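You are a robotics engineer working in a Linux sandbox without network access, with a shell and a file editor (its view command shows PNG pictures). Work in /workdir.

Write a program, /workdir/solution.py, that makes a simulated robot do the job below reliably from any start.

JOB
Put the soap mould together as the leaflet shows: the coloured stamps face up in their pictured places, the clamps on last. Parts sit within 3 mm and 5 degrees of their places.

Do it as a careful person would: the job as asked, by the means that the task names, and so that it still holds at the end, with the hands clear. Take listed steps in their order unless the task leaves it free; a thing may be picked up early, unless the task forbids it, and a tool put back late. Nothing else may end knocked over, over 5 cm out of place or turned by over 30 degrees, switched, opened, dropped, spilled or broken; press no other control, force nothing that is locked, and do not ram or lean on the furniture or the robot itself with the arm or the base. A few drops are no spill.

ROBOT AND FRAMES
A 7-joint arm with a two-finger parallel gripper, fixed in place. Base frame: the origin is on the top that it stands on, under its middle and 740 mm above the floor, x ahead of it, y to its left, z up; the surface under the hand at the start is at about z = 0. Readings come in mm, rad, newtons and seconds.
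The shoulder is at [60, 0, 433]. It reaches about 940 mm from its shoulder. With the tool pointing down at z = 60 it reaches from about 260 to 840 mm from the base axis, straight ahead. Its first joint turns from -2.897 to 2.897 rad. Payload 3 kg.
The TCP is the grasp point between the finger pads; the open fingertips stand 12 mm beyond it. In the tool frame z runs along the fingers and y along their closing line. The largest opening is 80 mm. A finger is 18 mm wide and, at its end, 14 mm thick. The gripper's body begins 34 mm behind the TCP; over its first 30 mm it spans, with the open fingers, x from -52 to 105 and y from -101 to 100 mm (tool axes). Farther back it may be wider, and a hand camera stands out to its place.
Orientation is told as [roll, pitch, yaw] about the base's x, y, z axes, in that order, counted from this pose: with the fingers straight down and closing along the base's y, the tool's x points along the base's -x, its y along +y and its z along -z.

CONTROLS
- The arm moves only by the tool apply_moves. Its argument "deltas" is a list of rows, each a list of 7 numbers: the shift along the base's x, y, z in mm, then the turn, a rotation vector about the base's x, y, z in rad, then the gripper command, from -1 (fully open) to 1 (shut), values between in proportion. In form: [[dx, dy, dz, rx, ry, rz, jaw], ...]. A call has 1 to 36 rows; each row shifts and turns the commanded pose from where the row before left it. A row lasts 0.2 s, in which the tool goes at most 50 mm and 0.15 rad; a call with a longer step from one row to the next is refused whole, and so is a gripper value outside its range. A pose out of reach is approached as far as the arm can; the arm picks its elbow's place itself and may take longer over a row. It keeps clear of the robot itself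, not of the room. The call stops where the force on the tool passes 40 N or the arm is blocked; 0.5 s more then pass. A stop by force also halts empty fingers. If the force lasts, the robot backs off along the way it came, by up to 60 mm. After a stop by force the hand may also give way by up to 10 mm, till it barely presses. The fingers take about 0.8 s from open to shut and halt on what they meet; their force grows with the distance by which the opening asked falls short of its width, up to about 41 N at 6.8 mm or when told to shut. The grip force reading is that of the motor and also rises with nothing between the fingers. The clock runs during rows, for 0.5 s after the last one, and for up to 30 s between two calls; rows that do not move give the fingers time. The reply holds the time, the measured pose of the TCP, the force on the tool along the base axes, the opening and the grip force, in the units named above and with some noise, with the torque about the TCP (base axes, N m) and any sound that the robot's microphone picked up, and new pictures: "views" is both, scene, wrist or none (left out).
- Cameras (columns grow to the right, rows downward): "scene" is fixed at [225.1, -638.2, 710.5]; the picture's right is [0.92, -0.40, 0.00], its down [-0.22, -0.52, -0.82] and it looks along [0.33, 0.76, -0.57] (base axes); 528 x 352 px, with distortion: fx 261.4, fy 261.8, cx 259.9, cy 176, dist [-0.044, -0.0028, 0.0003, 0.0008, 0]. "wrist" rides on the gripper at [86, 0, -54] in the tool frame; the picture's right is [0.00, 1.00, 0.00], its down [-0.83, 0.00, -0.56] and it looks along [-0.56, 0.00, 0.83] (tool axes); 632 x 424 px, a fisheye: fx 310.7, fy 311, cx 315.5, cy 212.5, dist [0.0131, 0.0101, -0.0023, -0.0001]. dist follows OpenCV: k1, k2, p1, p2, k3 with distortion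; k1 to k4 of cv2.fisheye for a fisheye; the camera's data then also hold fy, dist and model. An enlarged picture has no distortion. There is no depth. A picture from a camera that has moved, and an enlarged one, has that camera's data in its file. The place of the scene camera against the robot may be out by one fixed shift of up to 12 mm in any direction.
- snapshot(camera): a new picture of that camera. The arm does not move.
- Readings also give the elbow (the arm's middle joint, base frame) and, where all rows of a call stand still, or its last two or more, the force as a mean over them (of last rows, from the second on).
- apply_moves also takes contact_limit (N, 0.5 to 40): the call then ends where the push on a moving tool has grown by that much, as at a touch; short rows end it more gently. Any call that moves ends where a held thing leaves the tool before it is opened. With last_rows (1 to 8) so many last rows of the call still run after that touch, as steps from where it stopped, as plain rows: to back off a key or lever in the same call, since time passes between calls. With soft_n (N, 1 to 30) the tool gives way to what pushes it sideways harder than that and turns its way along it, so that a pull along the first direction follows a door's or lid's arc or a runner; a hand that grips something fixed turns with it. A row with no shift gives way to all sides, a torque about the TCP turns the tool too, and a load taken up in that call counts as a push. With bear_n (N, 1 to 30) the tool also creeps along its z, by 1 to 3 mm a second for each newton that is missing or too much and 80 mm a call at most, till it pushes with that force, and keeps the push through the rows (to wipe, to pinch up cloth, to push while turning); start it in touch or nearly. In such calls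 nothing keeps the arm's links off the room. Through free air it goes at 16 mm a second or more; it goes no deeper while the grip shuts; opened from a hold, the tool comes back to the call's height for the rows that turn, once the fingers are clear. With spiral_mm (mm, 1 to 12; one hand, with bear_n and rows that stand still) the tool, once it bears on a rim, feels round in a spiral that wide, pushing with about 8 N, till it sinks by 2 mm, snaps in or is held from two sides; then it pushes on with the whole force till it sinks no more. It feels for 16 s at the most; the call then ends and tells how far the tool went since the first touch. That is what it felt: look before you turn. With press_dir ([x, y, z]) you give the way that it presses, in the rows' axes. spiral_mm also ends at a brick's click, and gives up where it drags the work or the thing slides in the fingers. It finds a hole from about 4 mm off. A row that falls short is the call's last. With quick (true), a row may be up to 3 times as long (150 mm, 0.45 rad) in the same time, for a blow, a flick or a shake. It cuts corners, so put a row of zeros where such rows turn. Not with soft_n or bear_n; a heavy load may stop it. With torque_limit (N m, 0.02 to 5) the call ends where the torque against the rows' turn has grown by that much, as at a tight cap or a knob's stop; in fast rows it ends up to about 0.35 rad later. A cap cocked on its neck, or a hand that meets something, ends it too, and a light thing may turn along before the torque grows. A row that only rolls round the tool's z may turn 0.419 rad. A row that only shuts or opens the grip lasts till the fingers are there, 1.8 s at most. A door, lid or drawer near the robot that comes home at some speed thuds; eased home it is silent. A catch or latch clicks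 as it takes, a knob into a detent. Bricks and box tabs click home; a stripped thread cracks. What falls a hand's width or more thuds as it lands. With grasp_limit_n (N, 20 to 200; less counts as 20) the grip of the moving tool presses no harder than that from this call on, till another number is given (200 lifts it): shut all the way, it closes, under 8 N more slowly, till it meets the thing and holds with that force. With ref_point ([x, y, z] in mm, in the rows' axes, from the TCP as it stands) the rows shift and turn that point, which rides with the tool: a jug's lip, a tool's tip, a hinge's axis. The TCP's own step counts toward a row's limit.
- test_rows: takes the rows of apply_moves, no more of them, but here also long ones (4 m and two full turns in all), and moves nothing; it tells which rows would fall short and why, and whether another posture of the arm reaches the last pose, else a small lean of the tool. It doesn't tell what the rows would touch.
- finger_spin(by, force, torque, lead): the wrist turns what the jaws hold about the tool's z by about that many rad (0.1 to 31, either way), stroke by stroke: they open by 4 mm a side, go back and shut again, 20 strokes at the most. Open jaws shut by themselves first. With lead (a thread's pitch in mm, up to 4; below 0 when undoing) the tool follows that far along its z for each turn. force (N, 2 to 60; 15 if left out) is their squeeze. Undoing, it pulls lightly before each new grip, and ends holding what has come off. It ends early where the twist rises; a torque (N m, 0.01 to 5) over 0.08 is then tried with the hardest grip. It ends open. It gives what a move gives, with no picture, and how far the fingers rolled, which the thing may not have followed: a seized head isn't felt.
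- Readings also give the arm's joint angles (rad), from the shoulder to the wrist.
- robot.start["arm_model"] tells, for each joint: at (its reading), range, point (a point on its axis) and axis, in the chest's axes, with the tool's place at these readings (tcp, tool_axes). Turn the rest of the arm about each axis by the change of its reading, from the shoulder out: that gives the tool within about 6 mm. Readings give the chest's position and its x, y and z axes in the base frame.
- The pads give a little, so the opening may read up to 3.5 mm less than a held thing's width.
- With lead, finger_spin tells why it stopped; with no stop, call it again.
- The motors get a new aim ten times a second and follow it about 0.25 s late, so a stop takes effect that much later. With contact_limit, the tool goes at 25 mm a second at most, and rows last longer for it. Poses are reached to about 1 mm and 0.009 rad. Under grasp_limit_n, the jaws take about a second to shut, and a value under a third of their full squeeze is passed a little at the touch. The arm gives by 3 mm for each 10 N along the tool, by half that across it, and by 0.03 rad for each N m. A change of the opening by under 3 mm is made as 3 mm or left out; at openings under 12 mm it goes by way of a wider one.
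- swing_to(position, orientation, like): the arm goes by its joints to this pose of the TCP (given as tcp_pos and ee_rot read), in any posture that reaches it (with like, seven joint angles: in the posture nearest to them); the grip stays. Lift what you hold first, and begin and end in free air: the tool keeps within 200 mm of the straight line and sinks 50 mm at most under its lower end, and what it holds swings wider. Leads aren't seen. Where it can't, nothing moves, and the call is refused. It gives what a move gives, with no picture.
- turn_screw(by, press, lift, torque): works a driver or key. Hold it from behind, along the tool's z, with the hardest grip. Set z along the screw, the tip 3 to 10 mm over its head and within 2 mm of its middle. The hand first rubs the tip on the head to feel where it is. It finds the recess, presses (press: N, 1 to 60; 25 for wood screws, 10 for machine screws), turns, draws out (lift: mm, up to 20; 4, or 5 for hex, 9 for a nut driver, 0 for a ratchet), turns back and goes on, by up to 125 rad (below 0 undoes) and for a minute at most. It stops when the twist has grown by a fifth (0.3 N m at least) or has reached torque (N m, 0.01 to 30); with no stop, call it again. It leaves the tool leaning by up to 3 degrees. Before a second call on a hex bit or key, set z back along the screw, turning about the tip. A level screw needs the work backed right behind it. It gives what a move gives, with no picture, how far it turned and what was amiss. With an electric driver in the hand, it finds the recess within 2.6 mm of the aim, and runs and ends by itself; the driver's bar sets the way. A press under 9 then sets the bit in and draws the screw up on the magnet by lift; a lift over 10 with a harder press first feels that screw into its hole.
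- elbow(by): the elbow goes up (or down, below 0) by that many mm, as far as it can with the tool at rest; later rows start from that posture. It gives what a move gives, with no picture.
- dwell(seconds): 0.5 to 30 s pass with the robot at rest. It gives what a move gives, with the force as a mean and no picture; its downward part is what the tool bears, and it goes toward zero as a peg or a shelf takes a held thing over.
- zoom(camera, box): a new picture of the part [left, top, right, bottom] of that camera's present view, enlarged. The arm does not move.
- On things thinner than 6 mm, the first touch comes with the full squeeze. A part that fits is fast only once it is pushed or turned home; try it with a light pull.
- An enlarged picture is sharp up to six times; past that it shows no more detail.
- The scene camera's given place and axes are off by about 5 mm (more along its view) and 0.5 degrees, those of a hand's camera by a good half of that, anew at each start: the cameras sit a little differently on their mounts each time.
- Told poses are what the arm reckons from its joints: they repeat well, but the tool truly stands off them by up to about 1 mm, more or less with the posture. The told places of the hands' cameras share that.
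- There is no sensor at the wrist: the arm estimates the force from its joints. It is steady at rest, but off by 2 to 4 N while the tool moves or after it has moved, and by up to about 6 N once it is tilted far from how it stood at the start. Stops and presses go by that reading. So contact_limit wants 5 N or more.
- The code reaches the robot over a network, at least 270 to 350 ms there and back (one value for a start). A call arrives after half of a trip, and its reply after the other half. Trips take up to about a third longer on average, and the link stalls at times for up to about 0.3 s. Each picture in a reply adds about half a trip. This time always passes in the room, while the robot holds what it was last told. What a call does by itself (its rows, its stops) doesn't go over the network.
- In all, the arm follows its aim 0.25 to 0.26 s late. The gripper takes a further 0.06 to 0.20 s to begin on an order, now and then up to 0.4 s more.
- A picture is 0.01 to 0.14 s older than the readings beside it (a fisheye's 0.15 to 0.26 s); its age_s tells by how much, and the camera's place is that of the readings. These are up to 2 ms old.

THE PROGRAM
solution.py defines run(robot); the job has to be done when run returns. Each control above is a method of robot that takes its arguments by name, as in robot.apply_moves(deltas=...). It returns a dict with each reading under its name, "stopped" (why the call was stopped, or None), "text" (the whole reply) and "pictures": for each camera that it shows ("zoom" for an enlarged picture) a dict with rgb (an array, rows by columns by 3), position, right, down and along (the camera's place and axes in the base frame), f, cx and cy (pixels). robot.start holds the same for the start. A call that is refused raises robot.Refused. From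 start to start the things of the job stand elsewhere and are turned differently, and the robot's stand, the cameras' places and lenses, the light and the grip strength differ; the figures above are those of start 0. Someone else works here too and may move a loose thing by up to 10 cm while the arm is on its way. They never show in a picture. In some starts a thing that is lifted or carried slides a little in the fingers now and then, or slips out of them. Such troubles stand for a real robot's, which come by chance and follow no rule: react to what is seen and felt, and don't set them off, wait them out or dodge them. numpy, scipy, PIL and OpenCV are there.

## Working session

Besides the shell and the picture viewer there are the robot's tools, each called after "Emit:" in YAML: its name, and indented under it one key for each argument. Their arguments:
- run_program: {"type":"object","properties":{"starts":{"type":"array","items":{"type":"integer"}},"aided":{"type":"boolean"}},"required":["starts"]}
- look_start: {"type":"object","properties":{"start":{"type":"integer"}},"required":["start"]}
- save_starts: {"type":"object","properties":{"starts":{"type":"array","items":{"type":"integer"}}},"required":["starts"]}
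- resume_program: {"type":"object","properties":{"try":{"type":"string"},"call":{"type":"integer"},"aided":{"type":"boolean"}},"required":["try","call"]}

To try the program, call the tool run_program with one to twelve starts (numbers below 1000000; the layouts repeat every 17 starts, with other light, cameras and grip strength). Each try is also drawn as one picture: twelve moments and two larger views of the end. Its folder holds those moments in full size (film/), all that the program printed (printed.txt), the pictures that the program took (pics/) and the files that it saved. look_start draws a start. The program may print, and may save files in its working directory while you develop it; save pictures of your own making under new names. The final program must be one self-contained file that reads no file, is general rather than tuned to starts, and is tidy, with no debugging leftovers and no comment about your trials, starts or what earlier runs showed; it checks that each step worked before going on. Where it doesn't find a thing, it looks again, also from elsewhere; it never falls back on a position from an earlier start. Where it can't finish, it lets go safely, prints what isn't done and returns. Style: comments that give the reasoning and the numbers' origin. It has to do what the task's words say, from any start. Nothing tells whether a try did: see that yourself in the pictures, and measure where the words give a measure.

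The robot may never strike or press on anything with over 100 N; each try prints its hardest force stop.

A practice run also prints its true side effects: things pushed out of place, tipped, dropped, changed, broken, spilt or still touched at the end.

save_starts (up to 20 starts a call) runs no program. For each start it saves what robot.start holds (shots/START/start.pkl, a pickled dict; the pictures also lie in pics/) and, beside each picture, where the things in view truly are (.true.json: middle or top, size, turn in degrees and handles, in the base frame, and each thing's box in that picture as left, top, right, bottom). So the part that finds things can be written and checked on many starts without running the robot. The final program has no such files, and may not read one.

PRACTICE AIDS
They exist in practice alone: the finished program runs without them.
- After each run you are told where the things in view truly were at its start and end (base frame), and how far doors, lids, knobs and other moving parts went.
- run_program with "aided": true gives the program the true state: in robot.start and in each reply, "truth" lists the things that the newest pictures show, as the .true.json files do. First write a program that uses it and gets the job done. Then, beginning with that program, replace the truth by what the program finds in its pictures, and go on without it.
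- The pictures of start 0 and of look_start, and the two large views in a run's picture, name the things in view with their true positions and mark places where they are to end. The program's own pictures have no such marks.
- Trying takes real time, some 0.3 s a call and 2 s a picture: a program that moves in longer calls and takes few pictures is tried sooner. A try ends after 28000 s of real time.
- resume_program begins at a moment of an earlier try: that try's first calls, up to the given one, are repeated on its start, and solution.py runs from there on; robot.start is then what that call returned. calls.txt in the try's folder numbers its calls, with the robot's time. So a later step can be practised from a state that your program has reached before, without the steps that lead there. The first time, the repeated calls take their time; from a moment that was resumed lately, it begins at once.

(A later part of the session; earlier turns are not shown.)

View /workdir/tmp/a.png

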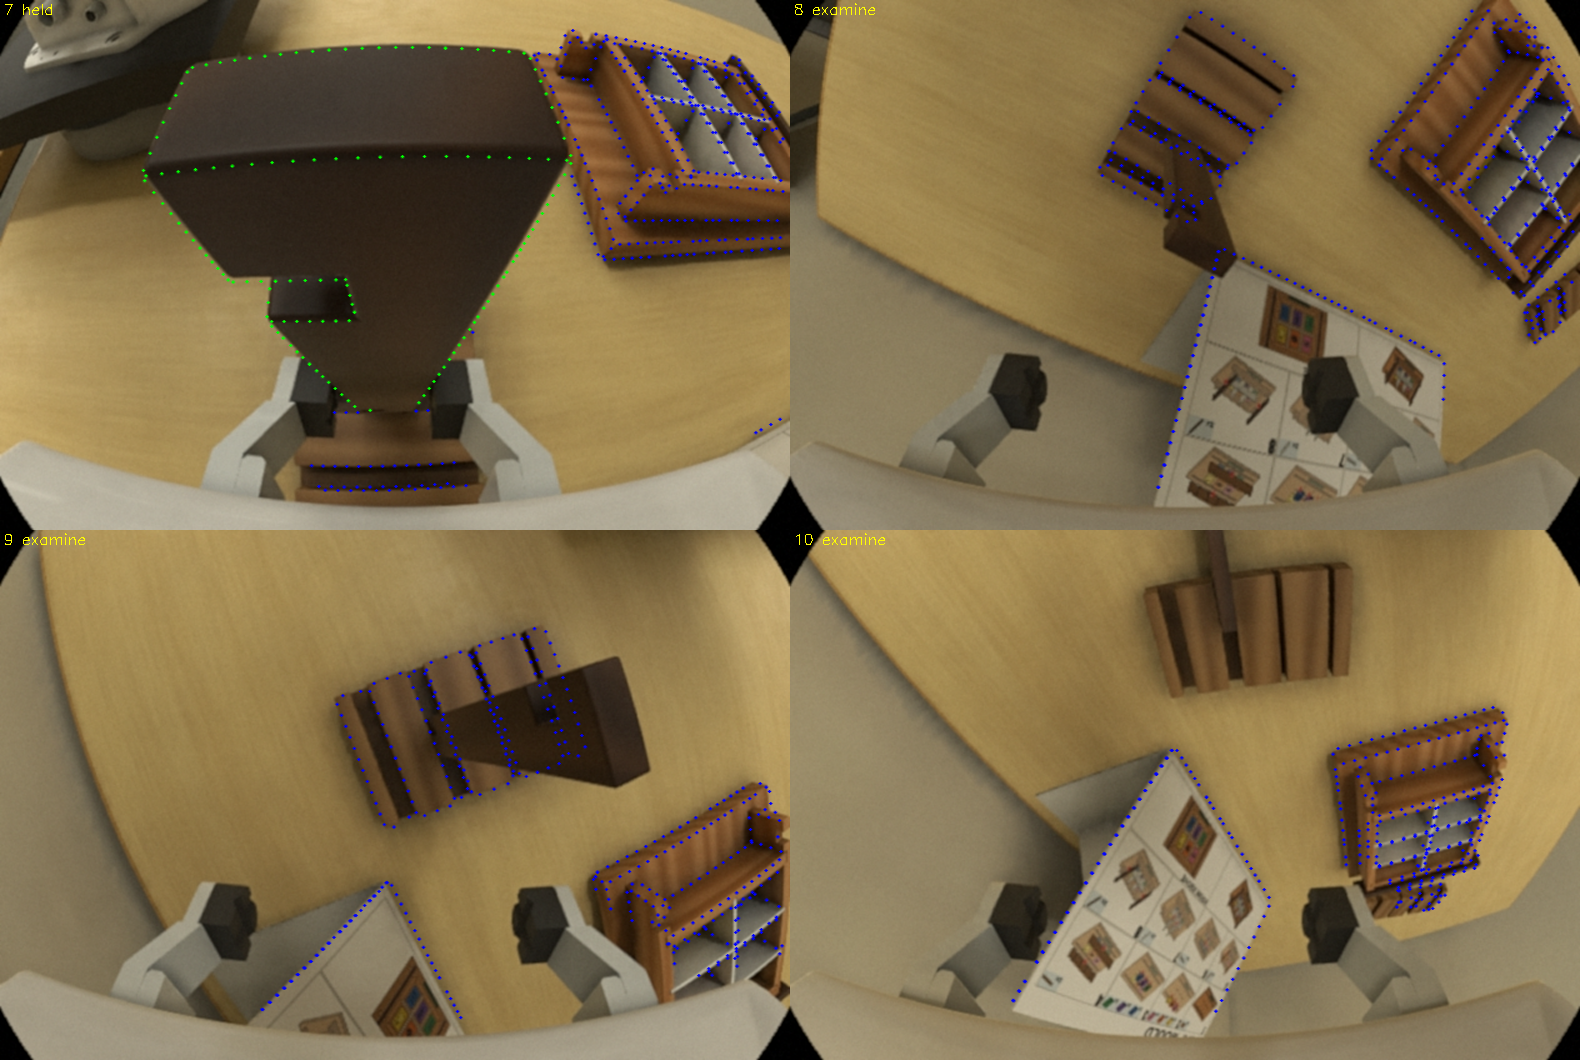

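```bash
cd /workdir && cat src/27_room.py src/25_search.py
```

```text
# ---------------------------------------------------------------- the room

STAMP_COLOURS = ('pink', 'orange', 'yellow', 'green', 'purple', 'blue')
# All that is on the table, in the order of the search: large and tall things first, since they hide the others.
# The kinds of one family look alike.
FAMILIES = ([(('leaflet',), None), (('base',), None), (('side', 'side', 'end', 'end'), None),
             (('long rest', 'short rest'), None), (('long divider', 'short divider', 'short divider'), None),
             (('clamp', 'clamp'), None)] + [(('stamp',), colour) for colour in STAMP_COLOURS])
COUNT = {kind: kinds.count(kind) for kinds, _ in FAMILIES for kind in kinds}
HALF_TURNS = [np.eye(3)] + [turn(axis, math.pi) for axis in range(3)]
# A true thing shows over half of its edges and a mean colour gain over 0.4; shadows and clutter show under 0.3 of the edges.
LEAST_EDGES, LEAST_GAIN = .36, .25
LEAST_MATCH = 27       # what a third of a stamp's top gives; less is glare, or a corner of something


def best_sketches(points, sketches, count):
    """Those that show the points largest."""
    def worth(sketch):
        _, distance, visible = sketch.find(apply(inverse(sketch.frame), points))
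        return (visible / distance ** 2).sum()

    return sorted(filter(worth, sketches), key=worth, reverse=True)[:count]


def alike(thing, other):
    """Whether two supposed things fill the same room, to within 3 mm."""
    corners, others = (apply(one.pose, one.shape.corners()) for one in (thing, other))
    return np.linalg.norm(corners[:, None] - others, axis=2).min(1).max() < 3


def turn_to_cuts(thing, views, others):
    """A silhouette is the same any way round; its notches and grooves, or its label, tell how a thing lies."""
    blockers = boxes_of(others)

    def label(frame, view):
        points = apply(frame, [(x, (LABEL[2] + LABEL[3]) / 2, 12) for x in range(LABEL[0], LABEL[1], 4)])
        return -likenesses(sample(view.log, view.project(points)), view.camera.table)['wood'].mean()

    def cuts(frame, view):
        triples, normals = thing.shape.openings
        triples, normals = apply(frame, triples), normals @ frame[:3, :3].T
        to_eye = view.eye - triples[:, 0]
        seen = view.shows((triples + normals[:, None]).reshape(-1, 3), blockers).reshape(-1, 3).all(1)
        weight = seen * np.maximum((unit(to_eye) * normals).sum(1) - .15, 0) * view.lens['f'] / np.linalg.norm(to_eye, axis=1)
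        # An opening differs from the face on both of its sides; wood figure does so by under 0.15.
        values = sample(view.log, view.project(triples))
        contrast = np.linalg.norm(values[:, 1:] - values[:, :1], axis=2).min(1)
        return weight @ (np.minimum(contrast, .6) - .15)

    frames = [thing.pose @ pose(rotation=half) for half in (HALF_TURNS if thing.kind in RIMS else HALF_TURNS[::3])]
    scores = [sum((label if thing.kind == 'base' else cuts)(frame, view) for view in views) for frame in frames]
    thing.pose = frames[np.argmax(scores)]
    if thing.kind == 'end' and thing.pose[2, 2] < 0:         # its two edges are alike, so the upper one counts as its top
        thing.pose = thing.pose @ pose(rotation=turn(1, math.pi))


def calibrate(base, views, others):
    """Finds how the camera truly sits, from views of the base with the hand turned in different ways.

    The mount is off by several mm, more than the base's edges lie apart.  So the base is first
    found in each view by itself, and the mount that makes those places agree starts the joint fit.
    """
    camera, corners, sightings = views[0].camera, base.shape.corners(), []
    for view in views:
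        trials = [Thing('base', nudged(base.pose, [x, y, 0, 0, 0, 0])) for x, y in ((0, 0), (6, 6), (-6, 6), (6, -6), (-6, -6))]
        scores = [agreement(trial, fit([trial], [view], [Unknown(trial, 'local', [8, 8, 8, .01, .01, .01])], others, (10, 5, 2.5, 1.2)))
                  for trial in trials]
        sightings.append((view.told, apply(inverse(view.frame) @ trials[np.argmax(scores)].pose, corners)))
    mount_sigma = np.array([3, 3, 4, .007, .007, .007])
    x0, y0, yaw0 = *base.pose[:2, 3], yaw_of(base.pose)

    def poses(values):
        x, y, yaw = values[6:]
        return nudged(np.eye(4), values[:6] * mount_sigma), pose((x0 + x, y0 + y, 12), turn(2, yaw0 + yaw * DEG))

    def misses(values):
        mount, place = poses(values)
        return np.r_[np.ravel([apply(told @ mount, seen) - apply(place, corners) for told, seen in sightings]), values[:6]]

    mount = Unknown(camera, 'offset', mount_sigma)
    camera.offset, base.pose = poses(least_squares(misses, np.zeros(9), loss='soft_l1').x)
    place = Unknown(base, 'local', [10, 10, .05, .0005, .0005, .02])
    errors = [Unknown(view, 'error', [.3, .3, .3, .0007, .0007, .0007]) for view in views]
    return agreement(base, fit([base], views, [mount, place] + errors, others, (2, 1.2, .8)))


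class Room:
    """What is known of the table and the things on it."""

    def __init__(self):
        self.things = []
        self.outline = SHOULDER[:2] + 1100 * np.array([[-1, -1], [1, -1], [1, 1], [-1, 1]])
        self.walls = Boxes()
        self.forgotten = []                      # a thing is often found again as it was
        self.unseen = Boxes()                    # where the hand has met something that no picture showed
        self.random = np.random.default_rng(0)

    def all(self, kind, colour=None):
        return [thing for thing in self.things if (thing.kind, thing.colour) == (kind, colour)]

    def loose(self, kind, colour=None):
        return [thing for thing in self.all(kind, colour) if thing.carrier is None]

    def without(self, *things):
        return [thing for thing in self.things if thing not in things]

    def parts_in(self, hull):
        """The loose parts that are supposed to be in this space."""
        return [thing for thing in self.things if thing.kind in RIMS and not thing.carrier and thing.hull.gap(hull, 0) < -3]

    def lacks(self, kinds, colour):
        return any(len(self.all(kind, colour)) < COUNT[kind] for kind in kinds)

    def doubtful(self):
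        """Where something may lie although it was not seen there."""
        return self.unseen + boxes_of(thing for thing in self.forgotten if self.lacks([thing.kind], thing.colour))

    def sketch(self, views):
        sketches = [Sketch(view) for view in views]
        for sketch in sketches:
            sketch.draw(self.outline, self.things)
        return sketches

    def find_table(self, views):
        sketches = self.sketch(views)
        lattice = Lattice(sketches, self.outline.min(0), self.outline.max(0), [0])
        top, spots = lattice.mean([sketch.like['table'] for sketch in sketches], .05)[..., 0] > .4, lattice.points[:, :, 0, :2]
        count, labels = cv2.connectedComponents(cv2.morphologyEx(np.uint8(top), cv2.MORPH_OPEN, np.ones((5, 5))))
        near = np.linalg.norm(spots - SHOULDER[:2], axis=-1) < 330
        # The things on it may cut it into several patches; those of other furniture do not come so near.
        cells = np.bincount(labels[near & top], minlength=count) * (np.arange(count) > 0)
        ours = (cells > cells.max() / 12)[labels]
        # Its far corners are out of sight, but it is a rectangle.
        self.outline = cv2.convexHull(cv2.boxPoints(cv2.minAreaRect(spots[ours])))[:, 0].astype(float)
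        # A robot needs some 600 mm round it; any edge that is further off may have a wall just behind it.
        for a, b in zip(self.outline, np.roll(self.outline, -1, 0)):
            frame = pose([*(a + b) / 2, 0], turn(2, math.atan2(*(b - a)[::-1])))
            if apply(inverse(frame), SHOULDER)[1] > 590:
                reach = np.linalg.norm(b - a) / 2
                self.walls += Boxes.spanning((-reach, reach, -200, -15, -100, 1500)).at(frame)

    def review(self, views):
        """Fits the loose things that the views show well, and returns those that they contradict."""
        sketches, gone = self.sketch(views), []
        for thing in [thing for thing in self.things if thing.carrier is None and thing.kind not in ('base', 'leaflet')]:
            owned = [(sketch.owner == id(thing)) & (sketch.depth < 450) for sketch in sketches]
            area = sum(((sketch.depth[part] / sketch.FOCUS) ** 2).sum() for sketch, part in zip(sketches, owned))
            if area > .4 * thing.shape.size.prod() / thing.shape.size.min():
                colour, table = (np.concatenate([values[part] for values, part in zip(maps, owned)]).mean()
                                 for maps in zip(*((sketch.agreed, sketch.like['table']) for sketch in sketches)))
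                # Shade takes the colour of wood and white away; their edges then have to be all the clearer.
                least = LEAST_EDGES if colour > .35 else .55 if table < .5 and not thing.colour else None
                if not least or refine(thing, views, self.without(thing), (7, 3.5, 1.5)) < least:
                    gone.append(thing)
        return gone

    def scan(self, views, middle, reach, families=FAMILIES, focus=np.inf):
        """Adds the missing things that the views show within reach of a point; those within the focus come first."""
        sketches = self.sketch(views)
        lattice = Lattice(sketches, np.maximum(middle[:2] - reach, self.outline.min(0)),
                          np.minimum(middle[:2] + reach, self.outline.max(0)))
        spots = lattice.points[:, :, 0, :2]
        nearness = 1 / (1 + ((spots - middle[:2]) ** 2).sum(-1) / focus ** 2)
        for kinds, colour in families:
            untried, size = inside(self.outline, spots) > 5, SHAPES[kinds[0]].size
            for _ in range(len(kinds) + 4):
                if not self.lacks(kinds, colour):
                    break
                gains = {sketch: sketch.gain(colour or MATERIAL_OF[kinds[0]]) for sketch in sketches}
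                volume = lattice.mean([gain.mean(1) for gain in gains.values()], .3)
                worth = untried * cv2.GaussianBlur(np.maximum(volume.max(2), 0), (0, 0), np.median(size) / 4 / lattice.PITCH)
                worth *= (worth > .08) * nearness
                if not worth.any():
                    break
                distance = np.linalg.norm(spots - spots[np.unravel_index(worth.argmax(), worth.shape)], axis=-1)
                volume *= (distance < size.max() / 3 + 10)[..., None]
                seeds = lattice.points[volume > .6 * volume.max()]
                chosen = best_sketches(seeds, sketches, 6)
                thing = self._identify(kinds, colour, seeds, chosen, [gains[sketch] for sketch in chosen])
                if thing and self._admit(thing):
                    for sketch in sketches:
                        sketch.draw(self.outline, self.things)
                else:
                    untried &= distance > size.max() / 3 + 10

    def _suggestions(self, kind, spot):
        """Poses near the spot with a part standing in the middle of a rest's slot: either may point to the other."""
        for other in self.things:
            if np.linalg.norm(other.pose[:2, 3] - spot) < 220:
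                part, rest = (other.kind, kind) if kind in SLOTS else (kind, other.kind)
                size, level = SHAPES[part].size, pose((*other.pose[:2, 3], 0), turn(2, yaw_of(other.pose)))
                for y in [y for y, thickness in SLOTS[rest] if thickness == size[1]] if REST_OF.get(part) == rest else ():
                    if kind == part:
                        yield level @ pose((0, y, SLOT_FLOOR + size[2] / 2))
                    else:
                        yield from (level @ pose(rotation=half) @ pose((0, -y, 10)) for half in HALF_TURNS[::3])

    def _identify(self, kinds, colour, seeds, sketches, gains):
        """The thing that explains the seeds best, by its silhouette and then by its edges, or None."""
        def silhouette(thing):
            return np.ravel(silhouette_gain(thing.shape, thing.pose[None, :3, :3], thing.pose[None, :3, 3], sketches, gains))

        # Things mostly lie level, and often stand in the slots; the other poses have to do better to be believed.
        trials = [(1.1, Thing(kind, frame)) for kind in sorted(set(kinds)) for frame in self._suggestions(kind, seeds[:, :2].mean(0))]
        trials += [(1.05, Thing(thing.kind, thing.pose, colour, thing.free)) for thing in self.forgotten
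                   if thing.kind in kinds and thing.colour == colour]
        trials += [(1 - .06 * aloft - .05 * aslant, Thing(kind, frame, colour, bool(aloft)))
                   for kind in sorted(set(kinds)) for frame, aloft, aslant in hunt(kind, seeds, sketches, gains, self.random)]
        matches = np.array([trust * match(*silhouette(thing)) for trust, thing in trials])
        tried, best = [], (0, None, None)
        for k in np.argsort(-matches):
            trust, thing = trials[k]
            least = LEAST_MATCH * (.6 if trust > 1 else 1)        # a glimpse will do for what is expected there
            if matches[k] < max(.8 * matches.max(), least) or any(alike(thing, other) for other in tried):
                continue
            tried.append(Thing(thing.kind, thing.pose, colour))
            views = [sketch.view for sketch in best_sketches(apply(thing.pose, thing.shape.corners()), sketches, 3)]
            doubt = max(4, thing.shape.size.max() / 40)
            edges = refine(thing, views, self.things, (2 * doubt, doubt, doubt / 2, doubt / 4))
            gain, area = silhouette(thing)
            thing.score, worth = trust * edges * gain / (area + 1), trust * edges * match(gain, area)
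            if len(self.all(thing.kind, colour)) >= COUNT[thing.kind]:
                worth *= .85                     # there are enough of this kind already
            VERBOSE > 1 and LOG('    ', thing.name, trust, f'{matches[k]:.0f} {match(gain, area):.0f} {gain / (area + 1):.2f} e {edges:.2f}', thing.pose[:3, 3], thing.pose[2, :3])
            if edges > LEAST_EDGES and gain > LEAST_GAIN * area and worth > best[0] and thing.hull.gap(ROBOT, 0) > -3:
                best = worth, thing, views
        _, thing, views = best
        VERBOSE and LOG('  ?', kinds[0], seeds.mean(0).round(), len(seeds), f'{matches.max():.0f}', thing and (thing.name, thing.pose[:3, 3].round(), round(float(thing.score), 2)))
        if thing and thing.kind not in ('stamp', 'leaflet'):
            turn_to_cuts(thing, views, self.things)
            refine(thing, views, self.things, (2, 1))
        return thing

    def _admit(self, thing):
        """Takes the thing in, if it is better borne out than the loose ones that it overlaps or that have its name."""
        rivals = [other for other in self.things if thing.boxes.gap(other.boxes, 0) < -4]
        namesakes = [other for other in self.all(thing.kind, thing.colour) if other not in rivals]
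        if len(namesakes) >= COUNT[thing.kind]:
            rivals.append(min(namesakes, key=lambda other: other.score))
        if any(other.score >= thing.score for other in rivals):
            return False
        self.things = self.without(*rivals) + [thing]
        return True
# ---------------------------------------------------------------- searching by colour

class Sketch:
    """A view resampled on a grid of directions, beside what the known things should look like in it.

    Where a material explains the picture better than the known things do, something
    unknown of that material stands in the line of sight.
    """
    FOCUS, SHAPE = 150, (232, 340)           # stereographic, at about half the picture's resolution
    MIDDLE = np.array([169.5, 115.5], np.float32)

    def __init__(self, view):
        self.view, self.frame = view, view.frame
        self.eye = self.frame[:3, 3]
        flat = (np.argwhere(np.ones(self.SHAPE))[:, ::-1] - self.MIDDLE) / self.FOCUS
        square = (flat ** 2).sum(1, keepdims=True)
        self.rays = np.c_[4 * flat, 4 - square] / (4 + square) @ self.frame[:3, :3].T
        pixels = view.project(self.eye + 100 * self.rays)
        self.like = likenesses(sample(view.log, pixels), view.camera.table)
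        # What is outside the picture, or behind the hand, is hidden at no distance.
        self.sight = np.where(view.holds(pixels) & np.isinf(view.screen.cast(self.eye, self.rays)),
                              ROBOT.cast(self.eye, self.rays), 0)
        self.depth = self.agreed = self.owner = None

    def draw(self, outline, things):
        """Begins anew from the table.  NaN stands for a background of unknown colour."""
        to_table = -self.eye[2] / np.minimum(self.rays[:, 2], -1e-6)
        on_table = (inside(outline, self.eye + to_table[:, None] * self.rays) > 15) & (to_table < self.sight)
        self.depth = np.minimum(to_table, self.sight)
        self.agreed = np.where(on_table, self.like['table'], np.nan)
        self.owner = np.zeros(len(self.rays), np.int64)
        for thing in things:
            self.add(thing)

    def add(self, thing):
        # The leaflet is drawn large, since its place is known only roughly, and it is of many colours.
        leaflet, near = thing.kind == 'leaflet', np.arange(len(self.rays))
        if not leaflet:
            near = near[thing.hull.cast(self.eye, self.rays) < self.depth]
        depth = thing.boxes.grown(14 * leaflet).cast(self.eye, self.rays[near])
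        depth, near = depth[depth < self.depth[near]], near[depth < self.depth[near]]
        self.depth[near], self.owner[near] = depth, id(thing)
        self.agreed[near] = np.nan if leaflet else in_shade(self.like, thing.material)[near]

    def gain(self, material):
        """From -1 to 1: how much better the material explains each direction than the known things do.

        There is one column for upright faces, which are often in the shade, and one for tops.
        """
        like, agreed = np.c_[in_shade(self.like, material), in_shade(self.like, material, True)], self.agreed[:, None]
        gain = np.where(np.isnan(agreed), np.minimum(like - .5, 0), like - agreed)
        return cv2.GaussianBlur(np.float32(gain).reshape(*self.SHAPE, 2), (0, 0), .8).reshape(-1, 2)

    def find(self, local):
        """For points in the camera's axes: their directions' indices, their distances, and whether they can be seen."""
        distance = np.sqrt(np.einsum('...k,...k', local, local))
        scale = 2 * self.FOCUS / (local[..., 2] + distance + 1e-3)
        column, row = (np.clip(local[..., k] * scale + self.MIDDLE[k] + .5, 0, self.SHAPE[1 - k] - 1).astype(np.int32)
                       for k in (0, 1))
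        index = row * self.SHAPE[1] + column
        return index, distance, distance < self.depth[index] + 4


def inside(outline, points):
    """How far points lie within a convex outline whose corners run anticlockwise."""
    inward = unit(np.roll(outline, -1, 0) - outline)[:, ::-1] * [-1, 1]
    return (np.asarray(points)[..., :2] @ inward.T - (outline * inward).sum(1)).min(-1)


class Lattice:
    """Points over a part of the table, at the heights where things may be."""
    PITCH = 6

    def __init__(self, sketches, low, high, heights=(4, 10, 20, 32, 44, 58, 74)):
        axes = [np.arange(a, b, self.PITCH) for a, b in zip(low, high)]
        self.points = np.float32(np.stack(np.meshgrid(*axes, heights, indexing='ij'), -1))
        self.sketches = sketches
        self.lookups = [sketch.find(np.float32(apply(inverse(sketch.frame), self.points)))[:2] for sketch in sketches]

    def mean(self, maps, doubt):
        """The maps' mean over the sketches that see each point; nearer ones count more, and few are doubted."""
        total = weights = 0
        for sketch, (index, distance), values in zip(self.sketches, self.lookups, maps):
            weight = (distance < sketch.depth[index] + 4) * np.minimum(450 / distance, 1) ** 2
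            total, weights = total + weight * values[index], weights + weight
        return np.float32(total / (weights + doubt))


def silhouette_gain(shape, rotations, positions, sketches, gains):
    """For many poses of a shape: the gain summed over its visible faces, and their area (mm2)."""
    middles, axes, areas = shape.patches
    total = seen = 0
    is_top = np.intp(abs(rotations[:, 2, axes]) > .7)
    for sketch, gain in zip(sketches, gains):
        to_camera = sketch.frame[:3, :3]
        turned, shifts = np.float32(to_camera.T @ rotations), np.float32((positions - sketch.eye) @ to_camera)
        eye = -(shifts[:, None] @ turned)[:, 0]
        # Of two opposite faces, the one towards the eye is taken.
        points = np.where(axes[:, None] == np.arange(3), np.sign(eye)[:, None] * middles, middles)
        index, distance, visible = sketch.find(points @ turned.transpose(0, 2, 1) + shifts[:, None])
        area = visible * areas * np.maximum(abs(eye) - shape.size / 2, 0)[:, axes] / distance
        total, seen = total + (area * gain[index, is_top]).sum(1), seen + area.sum(1)
    return total, seen


def match(gain, area):
    """A matched filter: it grows with the area explained, and falls with every part of the silhouette that is not."""
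    return gain / np.sqrt(area + 500)


def hunt(kind, seeds, sketches, gains, random):
    """The poses of a thing, over the seed points, whose silhouettes match best: one for each way of lying.

    Thousands of random poses are scored, and the best of them are improved by ever smaller random steps.
    A part may lie with any axis up, on the table or higher, or aslant; the other things stand as they do.
    Returns (pose, whether it is aloft, whether it is aslant) for each.
    """
    shape = SHAPES[kind]
    if kind in RIMS:
        manners = [(way, aloft, False) for way in WAYS_UP for aloft in (False, True)] + [(way, True, True) for way in WAYS_UP]
        if shape.size[0] > 100:                  # a plank stays on its end only where it is set so, a divider not even then
            manners = manners[:int(shape.size[1] > THIN)] + manners[2:6] + manners[7:]
    else:
        manners = [(LEAFLET_LEAN[:3, :3] if kind == 'leaflet' else np.eye(3), False, False)]
    tries, kept, children = 600, 6, 14
    rotations, aloft, aslant = (np.repeat(column, tries, 0) for column in zip(*manners))

    def vary(rotations, spin, tilt):
        tilts = random.normal(size=(len(spin), 3)) * tilt
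        return Rotation.from_rotvec(np.outer(spin, [0, 0, 1])).as_matrix() @ rotations @ Rotation.from_rotvec(tilts).as_matrix()

    def score(rotations, positions, aloft):
        floor = abs(rotations[:, 2]) @ shape.size / 2
        positions[:, 2] = np.where(aloft, np.maximum(positions[:, 2], floor), floor)
        return match(*silhouette_gain(shape, rotations, positions, sketches, gains))

    rotations = vary(rotations, random.uniform(0, 2 * math.pi, len(aloft)), aslant[:, None] * .3)
    positions = (seeds[random.integers(len(seeds), size=len(aloft))]
                 - (rotations @ (random.uniform(-.4, .4, (len(aloft), 3)) * shape.size)[..., None])[..., 0])
    scores = score(rotations, positions, aloft)
    best = (np.argsort(-scores.reshape(-1, tries))[:, :kept] + tries * np.arange(len(manners))[:, None]).ravel()
    rotations, positions, scores, aslant, aloft = (array[best] for array in (rotations, positions, scores, aslant, aloft))
    parents = np.repeat(np.arange(len(best)), children)
    levers = np.hypot(np.roll(shape.size, 1), np.roll(shape.size, 2)) / 3         # mm that the faces move per rad
    for step in np.geomspace(10, 1, 18):
        # Each trial changes only some of the pose, and a long thing shifts more along itself.
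        chosen = random.random((len(parents), 7)) < .45
        shift = random.normal(size=(len(parents), 3)) * chosen[:, :3] * step * np.clip(shape.size / 80, .6, 2)
        moved = positions[parents] + (rotations[parents] @ shift[..., None])[..., 0]
        turned = vary(rotations[parents], random.normal(size=len(parents)) * chosen[:, 3] * step / levers.max(),
                      aslant[parents, None] * chosen[:, 4:] * step / np.maximum(levers, 30))
        trial = score(turned, moved, aloft[parents])
        winner = trial.reshape(-1, children).argmax(1) + children * np.arange(len(best))
        better = trial[winner] > scores
        for array, new in ((rotations, turned), (positions, moved), (scores, trial)):
            array[better] = new[winner[better]]
    return [(pose(positions[k], rotations[k]), aloft[k], aslant[k])
            for k in scores.reshape(-1, kept).argmax(1) + kept * np.arange(len(manners))]
```

```bash
cd /workdir && cat src/20_vision.py; cat tmp/dev.py | head -60
```

```text
# ---------------------------------------------------------------- pictures

class Camera:
    """How a camera truly sits against its told place, in its own axes."""

    def __init__(self):
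        self.offset = np.eye(4)
        self.table = None                        # the table's colour as this camera sees it


class View:
    """One picture, with the means to project into it."""

    def __init__(self, picture, camera, screen=None):
        self.camera, self.lens, self.rgb = camera, picture, picture['rgb']
        self.screen = screen or Boxes()          # parts of the robot that stand in the picture
        left, _, right = np.linalg.svd(np.array([picture[k] for k in ('right', 'down', 'along')], float).T)
        self.told = pose(picture['position'], left @ right)
        self.error = np.eye(4)                   # what the arm's reckoning is off by, for this picture
        # Logarithms make an edge in shade as strong as one in the light.
        self.log = np.log(cv2.GaussianBlur(self.rgb.astype(np.float32), (0, 0), 0.7) + 20)

    @property
    def frame(self):
        return self.told @ self.error @ self.camera.offset

    @property
    def eye(self):
        return self.frame[:3, 3]

    def project(self, points):
        """Pixel positions; points outside the lens's field get positions outside the picture."""
        local = apply(inverse(self.frame), points)
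        x, y, z = local[..., 0], local[..., 1], local[..., 2]
        model, k = self.lens.get('model'), self.lens.get('dist')
        side = np.hypot(x, y) + 1e-9
        if model == 'fisheye':
            angle = np.arctan2(side, z)
            square = np.minimum(angle, 1.3) ** 2
            scale = angle * (1 + square * (k[0] + square * (k[1] + square * (k[2] + square * k[3])))) / side
            scale = np.where(angle < 1.1, scale, 10 / side)     # the picture's corners are black
            x, y = x * scale, y * scale
        else:
            z = np.maximum(z, side / 3)
            x, y = x / z, y / z
            if model == 'radial':
                square = np.minimum(x * x + y * y, 2.5)
                scale = 1 + square * (k[0] + square * (k[1] + square * k[4]))
                x, y = (x * scale + 2 * k[2] * x * y + k[3] * (square + 2 * x * x),
                        y * scale + 2 * k[3] * x * y + k[2] * (square + 2 * y * y))
        # A plain picture's cx and cy count from its corner, an enlarged one's from its first pixel's middle.
        return np.stack([self.lens['f'] * x + self.lens['cx'],
                         self.lens.get('fy', self.lens['f']) * y + self.lens['cy']], -1) - (.5 if model else 0)

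    def holds(self, pixels, margin=2):
        height, width = self.rgb.shape[:2]
        return ((pixels > margin) & (pixels < np.array([width, height]) - 1 - margin)).all(-1)

    def shows(self, points, blockers):
        seen = self.holds(self.project(points))
        seen[seen] = ~(blockers + self.screen).hide(self.eye, points[seen])
        return seen


def sample(image, pixels):
    """Bilinear values of an image at an array of pixel positions."""
    flat = pixels.reshape(-1, 2).astype(np.float32)
    count = len(flat)
    rows = np.zeros((count // 1024 + 1, 1024, 2), np.float32)      # remap takes no very long rows
    rows.reshape(-1, 2)[:count] = flat
    values = cv2.remap(image, rows, None, cv2.INTER_LINEAR, borderMode=cv2.BORDER_REPLICATE)
    return values.reshape((-1,) + image.shape[2:])[:count].reshape(pixels.shape[:-1] + image.shape[2:])


# ---------------------------------------------------------------- colours
# A colour is (log red - log green, log green - log blue, log green).  Counted from the table's
# colour it hardly depends on the light or the camera.  For each material: middle and spread.
MATERIALS = {
    'table': ((0, 0, -.1), (.02, .035, .35)),
    'wood': ((.15, .02, -.4), (.03, .045, .3)),
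    'rest': ((.08, -.03, -.7), (.025, .04, .25)),
    'dark': ((.07, -.1, -.9), (.03, .05, .25)),
    'white': ((-.1, -.26, -.05), (.04, .07, .35)),
    'pink': ((.3, -.46, -.25), (.1, .08, .35)),
    'orange': ((.35, .23, -.3), (.06, .11, .35)),
    'yellow': ((0, .48, .1), (.04, .16, .35)),
    'green': ((-.48, -.02, 0), (.12, .08, .35)),
    'purple': ((.07, -.74, -.5), (.06, .12, .35)),
    'blue': ((-.45, -.64, -.3), (.12, .1, .35)),
}
# Shade makes the three browns look like each other: (material, what it may look like, how likely on an
# upright face and on a top).  A rest's top is full of dark slots.
SHADED = (('wood', 'rest', .7, .2), ('wood', 'dark', .45, .1), ('rest', 'dark', .7, .7), ('dark', 'rest', .6, .3))


def colours_of(log):
    return np.stack([log[..., 0] - log[..., 1], log[..., 1] - log[..., 2], log[..., 1]], -1)


def table_colour(views):
    """The commonest warm colour in the pictures; floor, walls and paper are greyer than that."""
    colours = np.concatenate([colours_of(view.log[::4, ::4]).reshape(-1, 3) for view in views])
    colours = colours[colours[:, 1] > .23]
    counts, reds, greens = np.histogram2d(colours[:, 0], colours[:, 1], 60, [(-.15, .45), (.2, .8)])
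    i, j = np.unravel_index(cv2.GaussianBlur(counts, (0, 0), 1.5).argmax(), counts.shape)
    near = np.hypot(colours[:, 0] - reds[i] - .005, colours[:, 1] - greens[j] - .005) < .04
    return np.median(colours[near], 0)


def likenesses(log, table):
    """For each material, how well (0 to 1) it explains the pixels against the material that does so best."""
    colours = colours_of(log) - table
    misfit = {name: (((colours - np.float32(middle)) / np.float32(spread)) ** 2).sum(-1)
              for name, (middle, spread) in MATERIALS.items()}
    least = np.minimum(np.min(list(misfit.values()), 0), 12)     # beyond 3.5 sigma it is none of them
    return {name: np.exp(.5 * (least - value)) for name, value in misfit.items()}


def in_shade(like, material, top=False):
    """The likeness to a material, allowing for shade."""
    return np.max([like[material]] + [chances[top] * like[other] for name, other, *chances in SHADED if name == material], 0)


# ---------------------------------------------------------------- fitting models to edges

EDGE_STEP = 0.5        # px between the samples of a profile across an edge
EDGE_SPACING = 9       # px between the profiles along an edge
EDGE_FLOOR = 0.011     # log contrast per px that grain and wood figure reach by themselves


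class EdgeProbe:
    """Contrast profiles across the edges that one view should show of one thing."""

    def __init__(self, thing, view, blockers, reach):
        self.thing, self.view = thing, view
        points, along, edge = self._choose_points(blockers)
        self.count, self.points, self.edge = len(points), points, edge
        self.agreed = None                       # for each point, how clearly a fit has found its edge
        if not self.count:
            return
        world = apply(thing.pose, points)
        self.pixels = view.project(world)
        slopes = np.stack([view.project(world + .1 * axis) - self.pixels for axis in np.eye(3)], -1) / .1
        tangent = unit((slopes @ (along @ thing.pose[:3, :3].T)[..., None])[..., 0])
        self.normal = tangent[:, ::-1] * [1, -1]
        self.slope = (self.normal[:, None] @ slopes)[:, 0]           # px across the edge per mm
        self.scale = np.linalg.norm(self.slope, axis=1)
        # From close by a rounded edge is many pixels wide, so it is sampled more coarsely.
        self.step = EDGE_STEP * np.clip(self.scale / 3, 1, 4)[:, None]
        span = math.ceil(np.clip(np.median((reach * self.scale + 1.5) / self.step[:, 0]), 6, 120))
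        self.offsets = np.arange(-span, span + 1) * self.step
        across = np.arange(-span - 3, span + 4) * self.step
        grid = (self.pixels[:, None, None] + across[:, :, None, None] * self.normal[:, None, None]
                + np.linspace(-.4, .4, 5)[:, None] * EDGE_SPACING * tangent[:, None, None])
        profile = sample(view.log, grid).mean(2)
        profile = (profile[:, :-2] + 2 * profile[:, 1:-1] + profile[:, 2:]) / 4
        change = (profile[:, 4:] - profile[:, :-4]) / (4 * EDGE_STEP)
        # Wood on wood often differs in hue alone, so hue counts double.
        grey = change.mean(2, keepdims=True)
        self.contrast = np.sqrt(grey[..., 0] ** 2 + 4 * ((change - grey) ** 2).mean(2))
        # On the logarithms a blurred step would seem to lie towards its dark side.
        self.steepness = self.contrast * np.exp(profile.mean(2))[:, 2:-2]
        # A stamp's own edges have its colour on one side; those of its pocket, close by, have not.
        self.own = np.ones(self.contrast.shape)
        if thing.colour:
            like = likenesses(profile, view.camera.table)[thing.colour]
            self.own = .15 + .85 * np.maximum(like[:, 4:], like[:, :-4])
        # The points of one edge share their errors, so a long edge counts as a few only.
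        self.share = 1 / np.sqrt(np.maximum(1, np.bincount(edge)[edge] / 3))

    def _choose_points(self, blockers):
        shape, frame, view = self.thing.shape, self.thing.pose, self.view
        eye = apply(inverse(frame), view.eye)
        start, end = shape.edge_ends[:, 0], shape.edge_ends[:, 1]
        length = np.linalg.norm(end - start, axis=1)
        direction = (end - start) / length[:, None]
        nearest = start + direction * np.clip(((eye - start) * direction).sum(1), 0, length)[:, None]
        step = np.maximum(np.linalg.norm(nearest - eye, axis=1), 40) * EDGE_SPACING / view.lens['f']
        counts = np.maximum(1, ((length - 2 * shape.rounding) / step).astype(int))
        edge = np.repeat(np.arange(len(counts)), counts)
        part = (np.arange(len(edge)) - (np.cumsum(counts) - counts)[edge] + .5) / counts[edge]
        points = start[edge] + (end - start)[edge] * part[:, None]
        along, faces, sense = direction[edge], shape.edge_faces[edge], shape.edge_sense[edge]
        to_eye = unit(eye - points)
        facing = (faces @ to_eye[..., None])[..., 0]
        sideways = np.linalg.norm(np.cross(to_eye, along), axis=1)
        pixel_length = length[edge] * sideways * view.lens['f'] / np.linalg.norm(eye - points, axis=1)
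        # Where an edge runs away from the eye, its points are thinned to an even spacing in the picture.
        strides = np.cumsum(np.minimum(pixel_length / counts[edge] / EDGE_SPACING * 1.3, 1))
        # Of a face that is seen at a glancing angle only the outline counts: its inner edge is faint and close to that.
        outline = (sense > 0) & (facing.min(1) <= 0) & (facing.max(1) > 0)
        keep = ((outline | (facing.min(1) > .12)) & (np.diff(np.floor(strides + .5), prepend=0) > 0)
                & (sideways > .1) & (pixel_length > .8 * EDGE_SPACING))
        # A rounded edge shows where the sight line grazes it, or else along its crown.
        crown = unit(faces.sum(1))
        graze = unit(np.cross(to_eye, along))
        graze *= np.sign((graze * crown).sum(1))[:, None]
        outward = np.where(outline[:, None], graze, crown)
        clear = points + .4 * crown
        points = points + shape.rounding * (sense > 0)[:, None] * (outward - faces.sum(1))
        keep[keep] = view.holds(view.project(apply(frame, points[keep])), 5)
        keep[keep] = view.shows(apply(frame, clear[keep]), blockers + self.thing.boxes)
        return points[keep], along[keep], edge[keep]

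    def jacobian(self, frame, world):
        """Pixels across each edge per twist of a frame that carries the points."""
        slope = self.slope @ frame[:3, :3]
        return np.c_[slope, np.cross(apply(inverse(frame), world), slope)]

    def peaks(self):
        """Offsets and strengths (0 to 1) of the four clearest steps in each profile."""
        before, middle, after = self.steepness[:, :-2], self.steepness[:, 1:-1], self.steepness[:, 2:]
        height = (self.contrast * (self.contrast > EDGE_FLOOR) * self.own)[:, 1:-1] * (middle >= before) * (middle > after)
        best = np.argsort(-height, axis=1)[:, :4]
        fraction = (before - after) / (2 * np.minimum(before - 2 * middle + after, -1e-9))
        offset = np.take_along_axis(self.offsets[:, 1:-1] + self.step * fraction.clip(-1, 1), best, 1)
        height = np.take_along_axis(height, best, 1)
        # Sharpening rings a strong edge with weak ones; they count for little.
        return offset, height / (height + 2 * EDGE_FLOOR) * np.sqrt(height / (height[:, :1] + 1e-9))


class Unknown:
    """A pose that a fit may change, and how far (one sigma for each twist axis) it may be off."""

    def __init__(self, owner, field, sigma):
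        self.owner, self.field, self.sigma = owner, field, np.maximum(sigma, 1e-6)
        self.prior = self.value

    @property
    def value(self):
        return getattr(self.owner, self.field)

    def move(self, twist):
        setattr(self.owner, self.field, nudged(self.value, twist))


def fit(things, views, unknowns, others=(), reaches=(4, 1.5, .8)):
    """Moves the unknowns till the things' edges lie on those in the views.

    reaches: how far (mm) to search for the edges, round by round.  Returns the last probes.
    """
    index = {id(unknown.owner): 6 * n for n, unknown in enumerate(unknowns)}
    stiffness = np.concatenate([unknown.sigma for unknown in unknowns]) ** -2.0
    probes = []
    for reach in reaches:
        probes = []
        for thing in things:
            blockers = boxes_of(t for t in (*things, *others) if t is not thing)
            probes += [EdgeProbe(thing, view, blockers, reach) for view in views]
        probes = [probe for probe in probes if probe.count]
        if not probes:
            break
        rows = []
        for probe in probes:
            world, view = apply(probe.thing.pose, probe.points), probe.view
            block = np.zeros((probe.count, len(stiffness)))
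            moving = [(thing, thing.pose, 1) for thing in (probe.thing, probe.thing.carrier) if thing]
            for owner, frame, sign in moving + [(view.camera, view.frame, -1), (view, view.told @ view.error, -1)]:
                if id(owner) in index:
                    block[:, index[id(owner)]:index[id(owner)] + 6] = sign * probe.jacobian(frame, world)
            rows.append(block)
        jacobian = np.concatenate(rows)
        offset, strength = (np.concatenate(part) for part in zip(*(probe.peaks() for probe in probes)))
        scale = np.concatenate([probe.scale for probe in probes])
        share = np.concatenate([probe.share for probe in probes])
        noise = np.hypot(.35, .12 * scale)             # px: the picture's and the model's own error
        drift = np.concatenate([twist_between(unknown.prior, unknown.value) for unknown in unknowns])
        twist = np.zeros(len(stiffness))
        # The gate narrows step by step, so that each point settles on the step that agrees with the rest.
        for gate in np.geomspace(reach / 2, reach / 12, 10):
            width = np.hypot(gate * scale, noise)[:, None]
            miss = offset - (jacobian @ twist)[:, None]
            belief = strength * np.exp(-.5 * (miss / width) ** 2)
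            best = belief.argmax(1)[:, None]
            weight = np.take_along_axis(belief, best, 1)[:, 0] * share / noise ** 2
            target = np.take_along_axis(offset, best, 1)[:, 0]
            twist = np.linalg.solve(jacobian.T @ (weight[:, None] * jacobian) + np.diag(stiffness),
                                    jacobian.T @ (weight * target) - stiffness * drift)
        for n, unknown in enumerate(unknowns):
            unknown.move(twist[6 * n:6 * n + 6])
        miss = offset - (jacobian @ twist)[:, None]
        agreed = (strength * (abs(miss) < 2.5 * noise[:, None])).max(1)
        for probe, part in zip(probes, np.split(agreed, np.cumsum([probe.count for probe in probes])[:-1])):
            probe.agreed = part
    return probes


def agreement(thing, probes):
    """The share (0 to 1) of the thing's visible edges that a fit has found."""
    probes = [probe for probe in probes if probe.thing is thing]
    if sum(probe.count for probe in probes) < 8:
        return 0.0
    # Each direction of edges has a say of its own: else the long ones would outvote a plank's ends.
    direction = np.concatenate([abs(np.diff(thing.shape.edge_ends[probe.edge], axis=1)[:, 0]).argmax(1) for probe in probes])
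    share = np.concatenate([probe.share for probe in probes])
    return np.average(np.concatenate([probe.agreed for probe in probes]),
                      weights=share / np.sqrt(np.bincount(direction, share)[direction] + 3))


def refine(thing, views, others, reaches):
    """Fits one thing and returns the agreement.  Unless it is free, it only slides and turns on what it stands on."""
    level, shift = (abs(thing.pose[2, :3]) < .7) * (not thing.free), reaches[0] / 2
    spin = min(shift / thing.shape.size.max() * 2, .06)
    sigma = np.r_[np.where(level | thing.free, shift, .5), np.where(level, .003, spin)]
    return agreement(thing, fit([thing], views, [Unknown(thing, 'local', sigma)], others, reaches))


# ---------------------------------------------------------------- motifs

MOTIF_CONTRAST = .07   # half of what the faintest motif shows against its face


def paleness(stamp, view, points):
    """The raised motif is paler than the stamp's face, in light and shade alike."""
    on_top = np.c_[points, np.full(len(points), np.sign(stamp.pose[2, 2]) * stamp.shape.size[2] / 2)]
    values = sample(view.log, view.project(apply(stamp.pose, on_top)))
    return values.min(1) - values.max(1)


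def own_colour(stamp, views, blockers):
    """The share of a level stamp's top that has the stamp's colour in the views."""
    top = apply(stamp.pose, [(x, y, 6) for x in range(-24, 25, 6) for y in range(-14, 15, 7)])
    colours = np.concatenate([sample(view.log, view.project(top))[view.shows(top, blockers)] for view in views])
    return likenesses(colours, views[0].camera.table)[stamp.colour].sum() / max(len(colours), 1)


def turn_to_motif(stamp, view):
    """Turns the model of a flat-lying stamp so that its motif is where the picture shows it."""
    field = np.array(list(itertools.product(np.arange(-20, 21), np.arange(-12, 13))))
    plain = np.percentile(paleness(stamp, view, field), [40, 94])
    face_up = plain[1] - plain[0] > MOTIF_CONTRAST
    if face_up != (stamp.pose[2, 2] > 0):
        stamp.pose = stamp.pose @ pose(rotation=turn(0, math.pi))
    if face_up and stamp.colour in MOTIF_MARKS:
        marks = np.array([(x + dx, s * y) for x, y in MOTIF_MARKS[stamp.colour] for s in (-1, 1) for dx in (-1, 0, 1)])
        if paleness(stamp, view, marks).mean() < paleness(stamp, view, -marks).mean():
            stamp.pose = stamp.pose @ pose(rotation=turn(2, math.pi))


import glob,json,sys,time,pickle,os
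exec(compile(''.join(open(f).read() for f in sorted(glob.glob('/workdir/src/*.py'))),'/workdir/tmp/all.py','exec'))
open('/workdir/tmp/all.py','w').write(''.join(open(f).read() for f in sorted(glob.glob('/workdir/src/*.py'))))
print=_print; LOG=print
np.set_printoptions(precision=2,suppress=True,linewidth=170)
def loadpic(path):
    path=path.replace('.png','')
    d=json.load(open(path+'.json')); d={k:(np.array(v) if isinstance(v,list) else v) for k,v in d.items()}
    d['rgb']=cv2.imread(path+'.png')[...,::-1].copy(); return d
def draw(view,probes,k=1):
    im=cv2.resize(view.rgb,None,fx=k,fy=k,interpolation=cv2.INTER_CUBIC)
    for p in probes:
        if p.view is view:
            for q,a in zip(view.project(apply(p.thing.pose,p.points)),p.agreed):
                cv2.circle(im,tuple(int(round(((x+.5)*k-.5)*8)) for x in q),8,(0,255,0) if a>.25 else (255,0,0),-1,cv2.LINE_AA,3)
    return im
def savemont(ims,cols,path='/workdir/tmp/a.png'):
    H=max(a.shape[0] for a in ims); W=max(a.shape[1] for a in ims)
    ims=[cv2.copyMakeBorder(a,0,H-a.shape[0],0,W-a.shape[1],0) for a in ims]
    while len(ims)%cols: ims.append(ims[0]*0)
    cv2.imwrite(path,np.vstack([np.hstack(ims[i:i+cols]) for i in range(0,len(ims),cols)])[...,::-1])
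def show(T): return f'{T[:3,3]} rpy {np.degrees(Rotation.from_matrix(T[:3,:3]).as_euler("xyz"))}'
CT=pose([86,0,-54],np.array([[0,1,0],[-.8272,0,-.5619],[-.5619,0,.8272]]).T)
def mkview(f,cam,w=80):
    v=View(loadpic(f),cam); v.screen=(finger_boxes(w).grown(2)+HAND_BODY).at(v.told@inverse(CT)); return v
def dims(things,views,U,others=(),reach=1.8,pix=False):
    "joint linear solve for plane offsets (symmetric in x)"
    probes=[]
    for t in things:
        bl=boxes_of(o for o in (*things,*others) if o is not t)
        probes+=[p for p in (EdgeProbe(t,v,bl,reach) for v in views) if p.count]
    idx={id(u.owner):6*n for n,u in enumerate(U)}; N=6*len(U); keys={}; ent=[]; r0=0; rows=[]
    for p in probes:
        w=apply(p.thing.pose,p.points); b=np.zeros((p.count,N)); v=p.view
        for o,f,s in((p.thing,p.thing.pose,1),(v.camera,v.frame,-1),(v,v.told@v.error,-1)):
            if id(o) in idx: b[:,idx[id(o)]:idx[id(o)]+6]=s*p.jacobian(f,w)
        rows.append(b); sl=p.slope@p.thing.pose[:3,:3]; E=p.thing.shape.edge_ends[p.edge]
        for i in range(p.count):
            for k in range(3):
                if E[i,0,k]==E[i,1,k]:
                    c=E[i,0,k]; sg=np.sign(c) if k==0 else 1
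                    ent.append((r0+i,keys.setdefault((p.thing.kind,'xyz'[k],round(c*sg,2)),len(keys)),sl[i,k]*sg))
            if pix and v.lens.get('model'):
                for k in range(2): ent.append((r0+i,keys.setdefault(('pix','uv'[k],0),len(keys)),p.normal[i,k]))
        r0+=p.count
    J=np.zeros((r0,N+len(keys))); J[:,:N]=np.concatenate(rows)
    for r,c,v in ent: J[r,N+c]+=v
    off,st=(np.concatenate(x) for x in zip(*(p.peaks() for p in probes)))
    sc=np.concatenate([p.scale for p in probes]); sh=np.concatenate([p.share for p in probes]); nz=np.hypot(.35,.12*sc)
    K=np.r_[np.concatenate([u.sigma for u in U])**-2.,np.ones(len(keys))*2]; x=np.zeros(J.shape[1])
    dr=np.r_[np.concatenate([twist_between(u.prior,u.value) for u in U]),np.zeros(len(keys))]
    for g in np.geomspace(reach/1.5,.15,15):
        bel=st*np.exp(-.5*((off-(J@x)[:,None])/np.hypot(g*sc,nz)[:,None])**2); b=bel.argmax(1)[:,None]
        w=np.take_along_axis(bel,b,1)[:,0]*sh/nz**2; tg=np.take_along_axis(off,b,1)[:,0]
        x=np.linalg.solve(J.T@(w[:,None]*J)+np.diag(K),J.T@(w*tg)-K*dr)
    last=None
    for k in sorted(keys):
        if k[:2]!=last: print('\n',*k[:2],end=': '); last=k[:2]
        print(f'{k[2]}>{k[2]+x[N+keys[k]]:.2f}',end=' ')
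    print()
```

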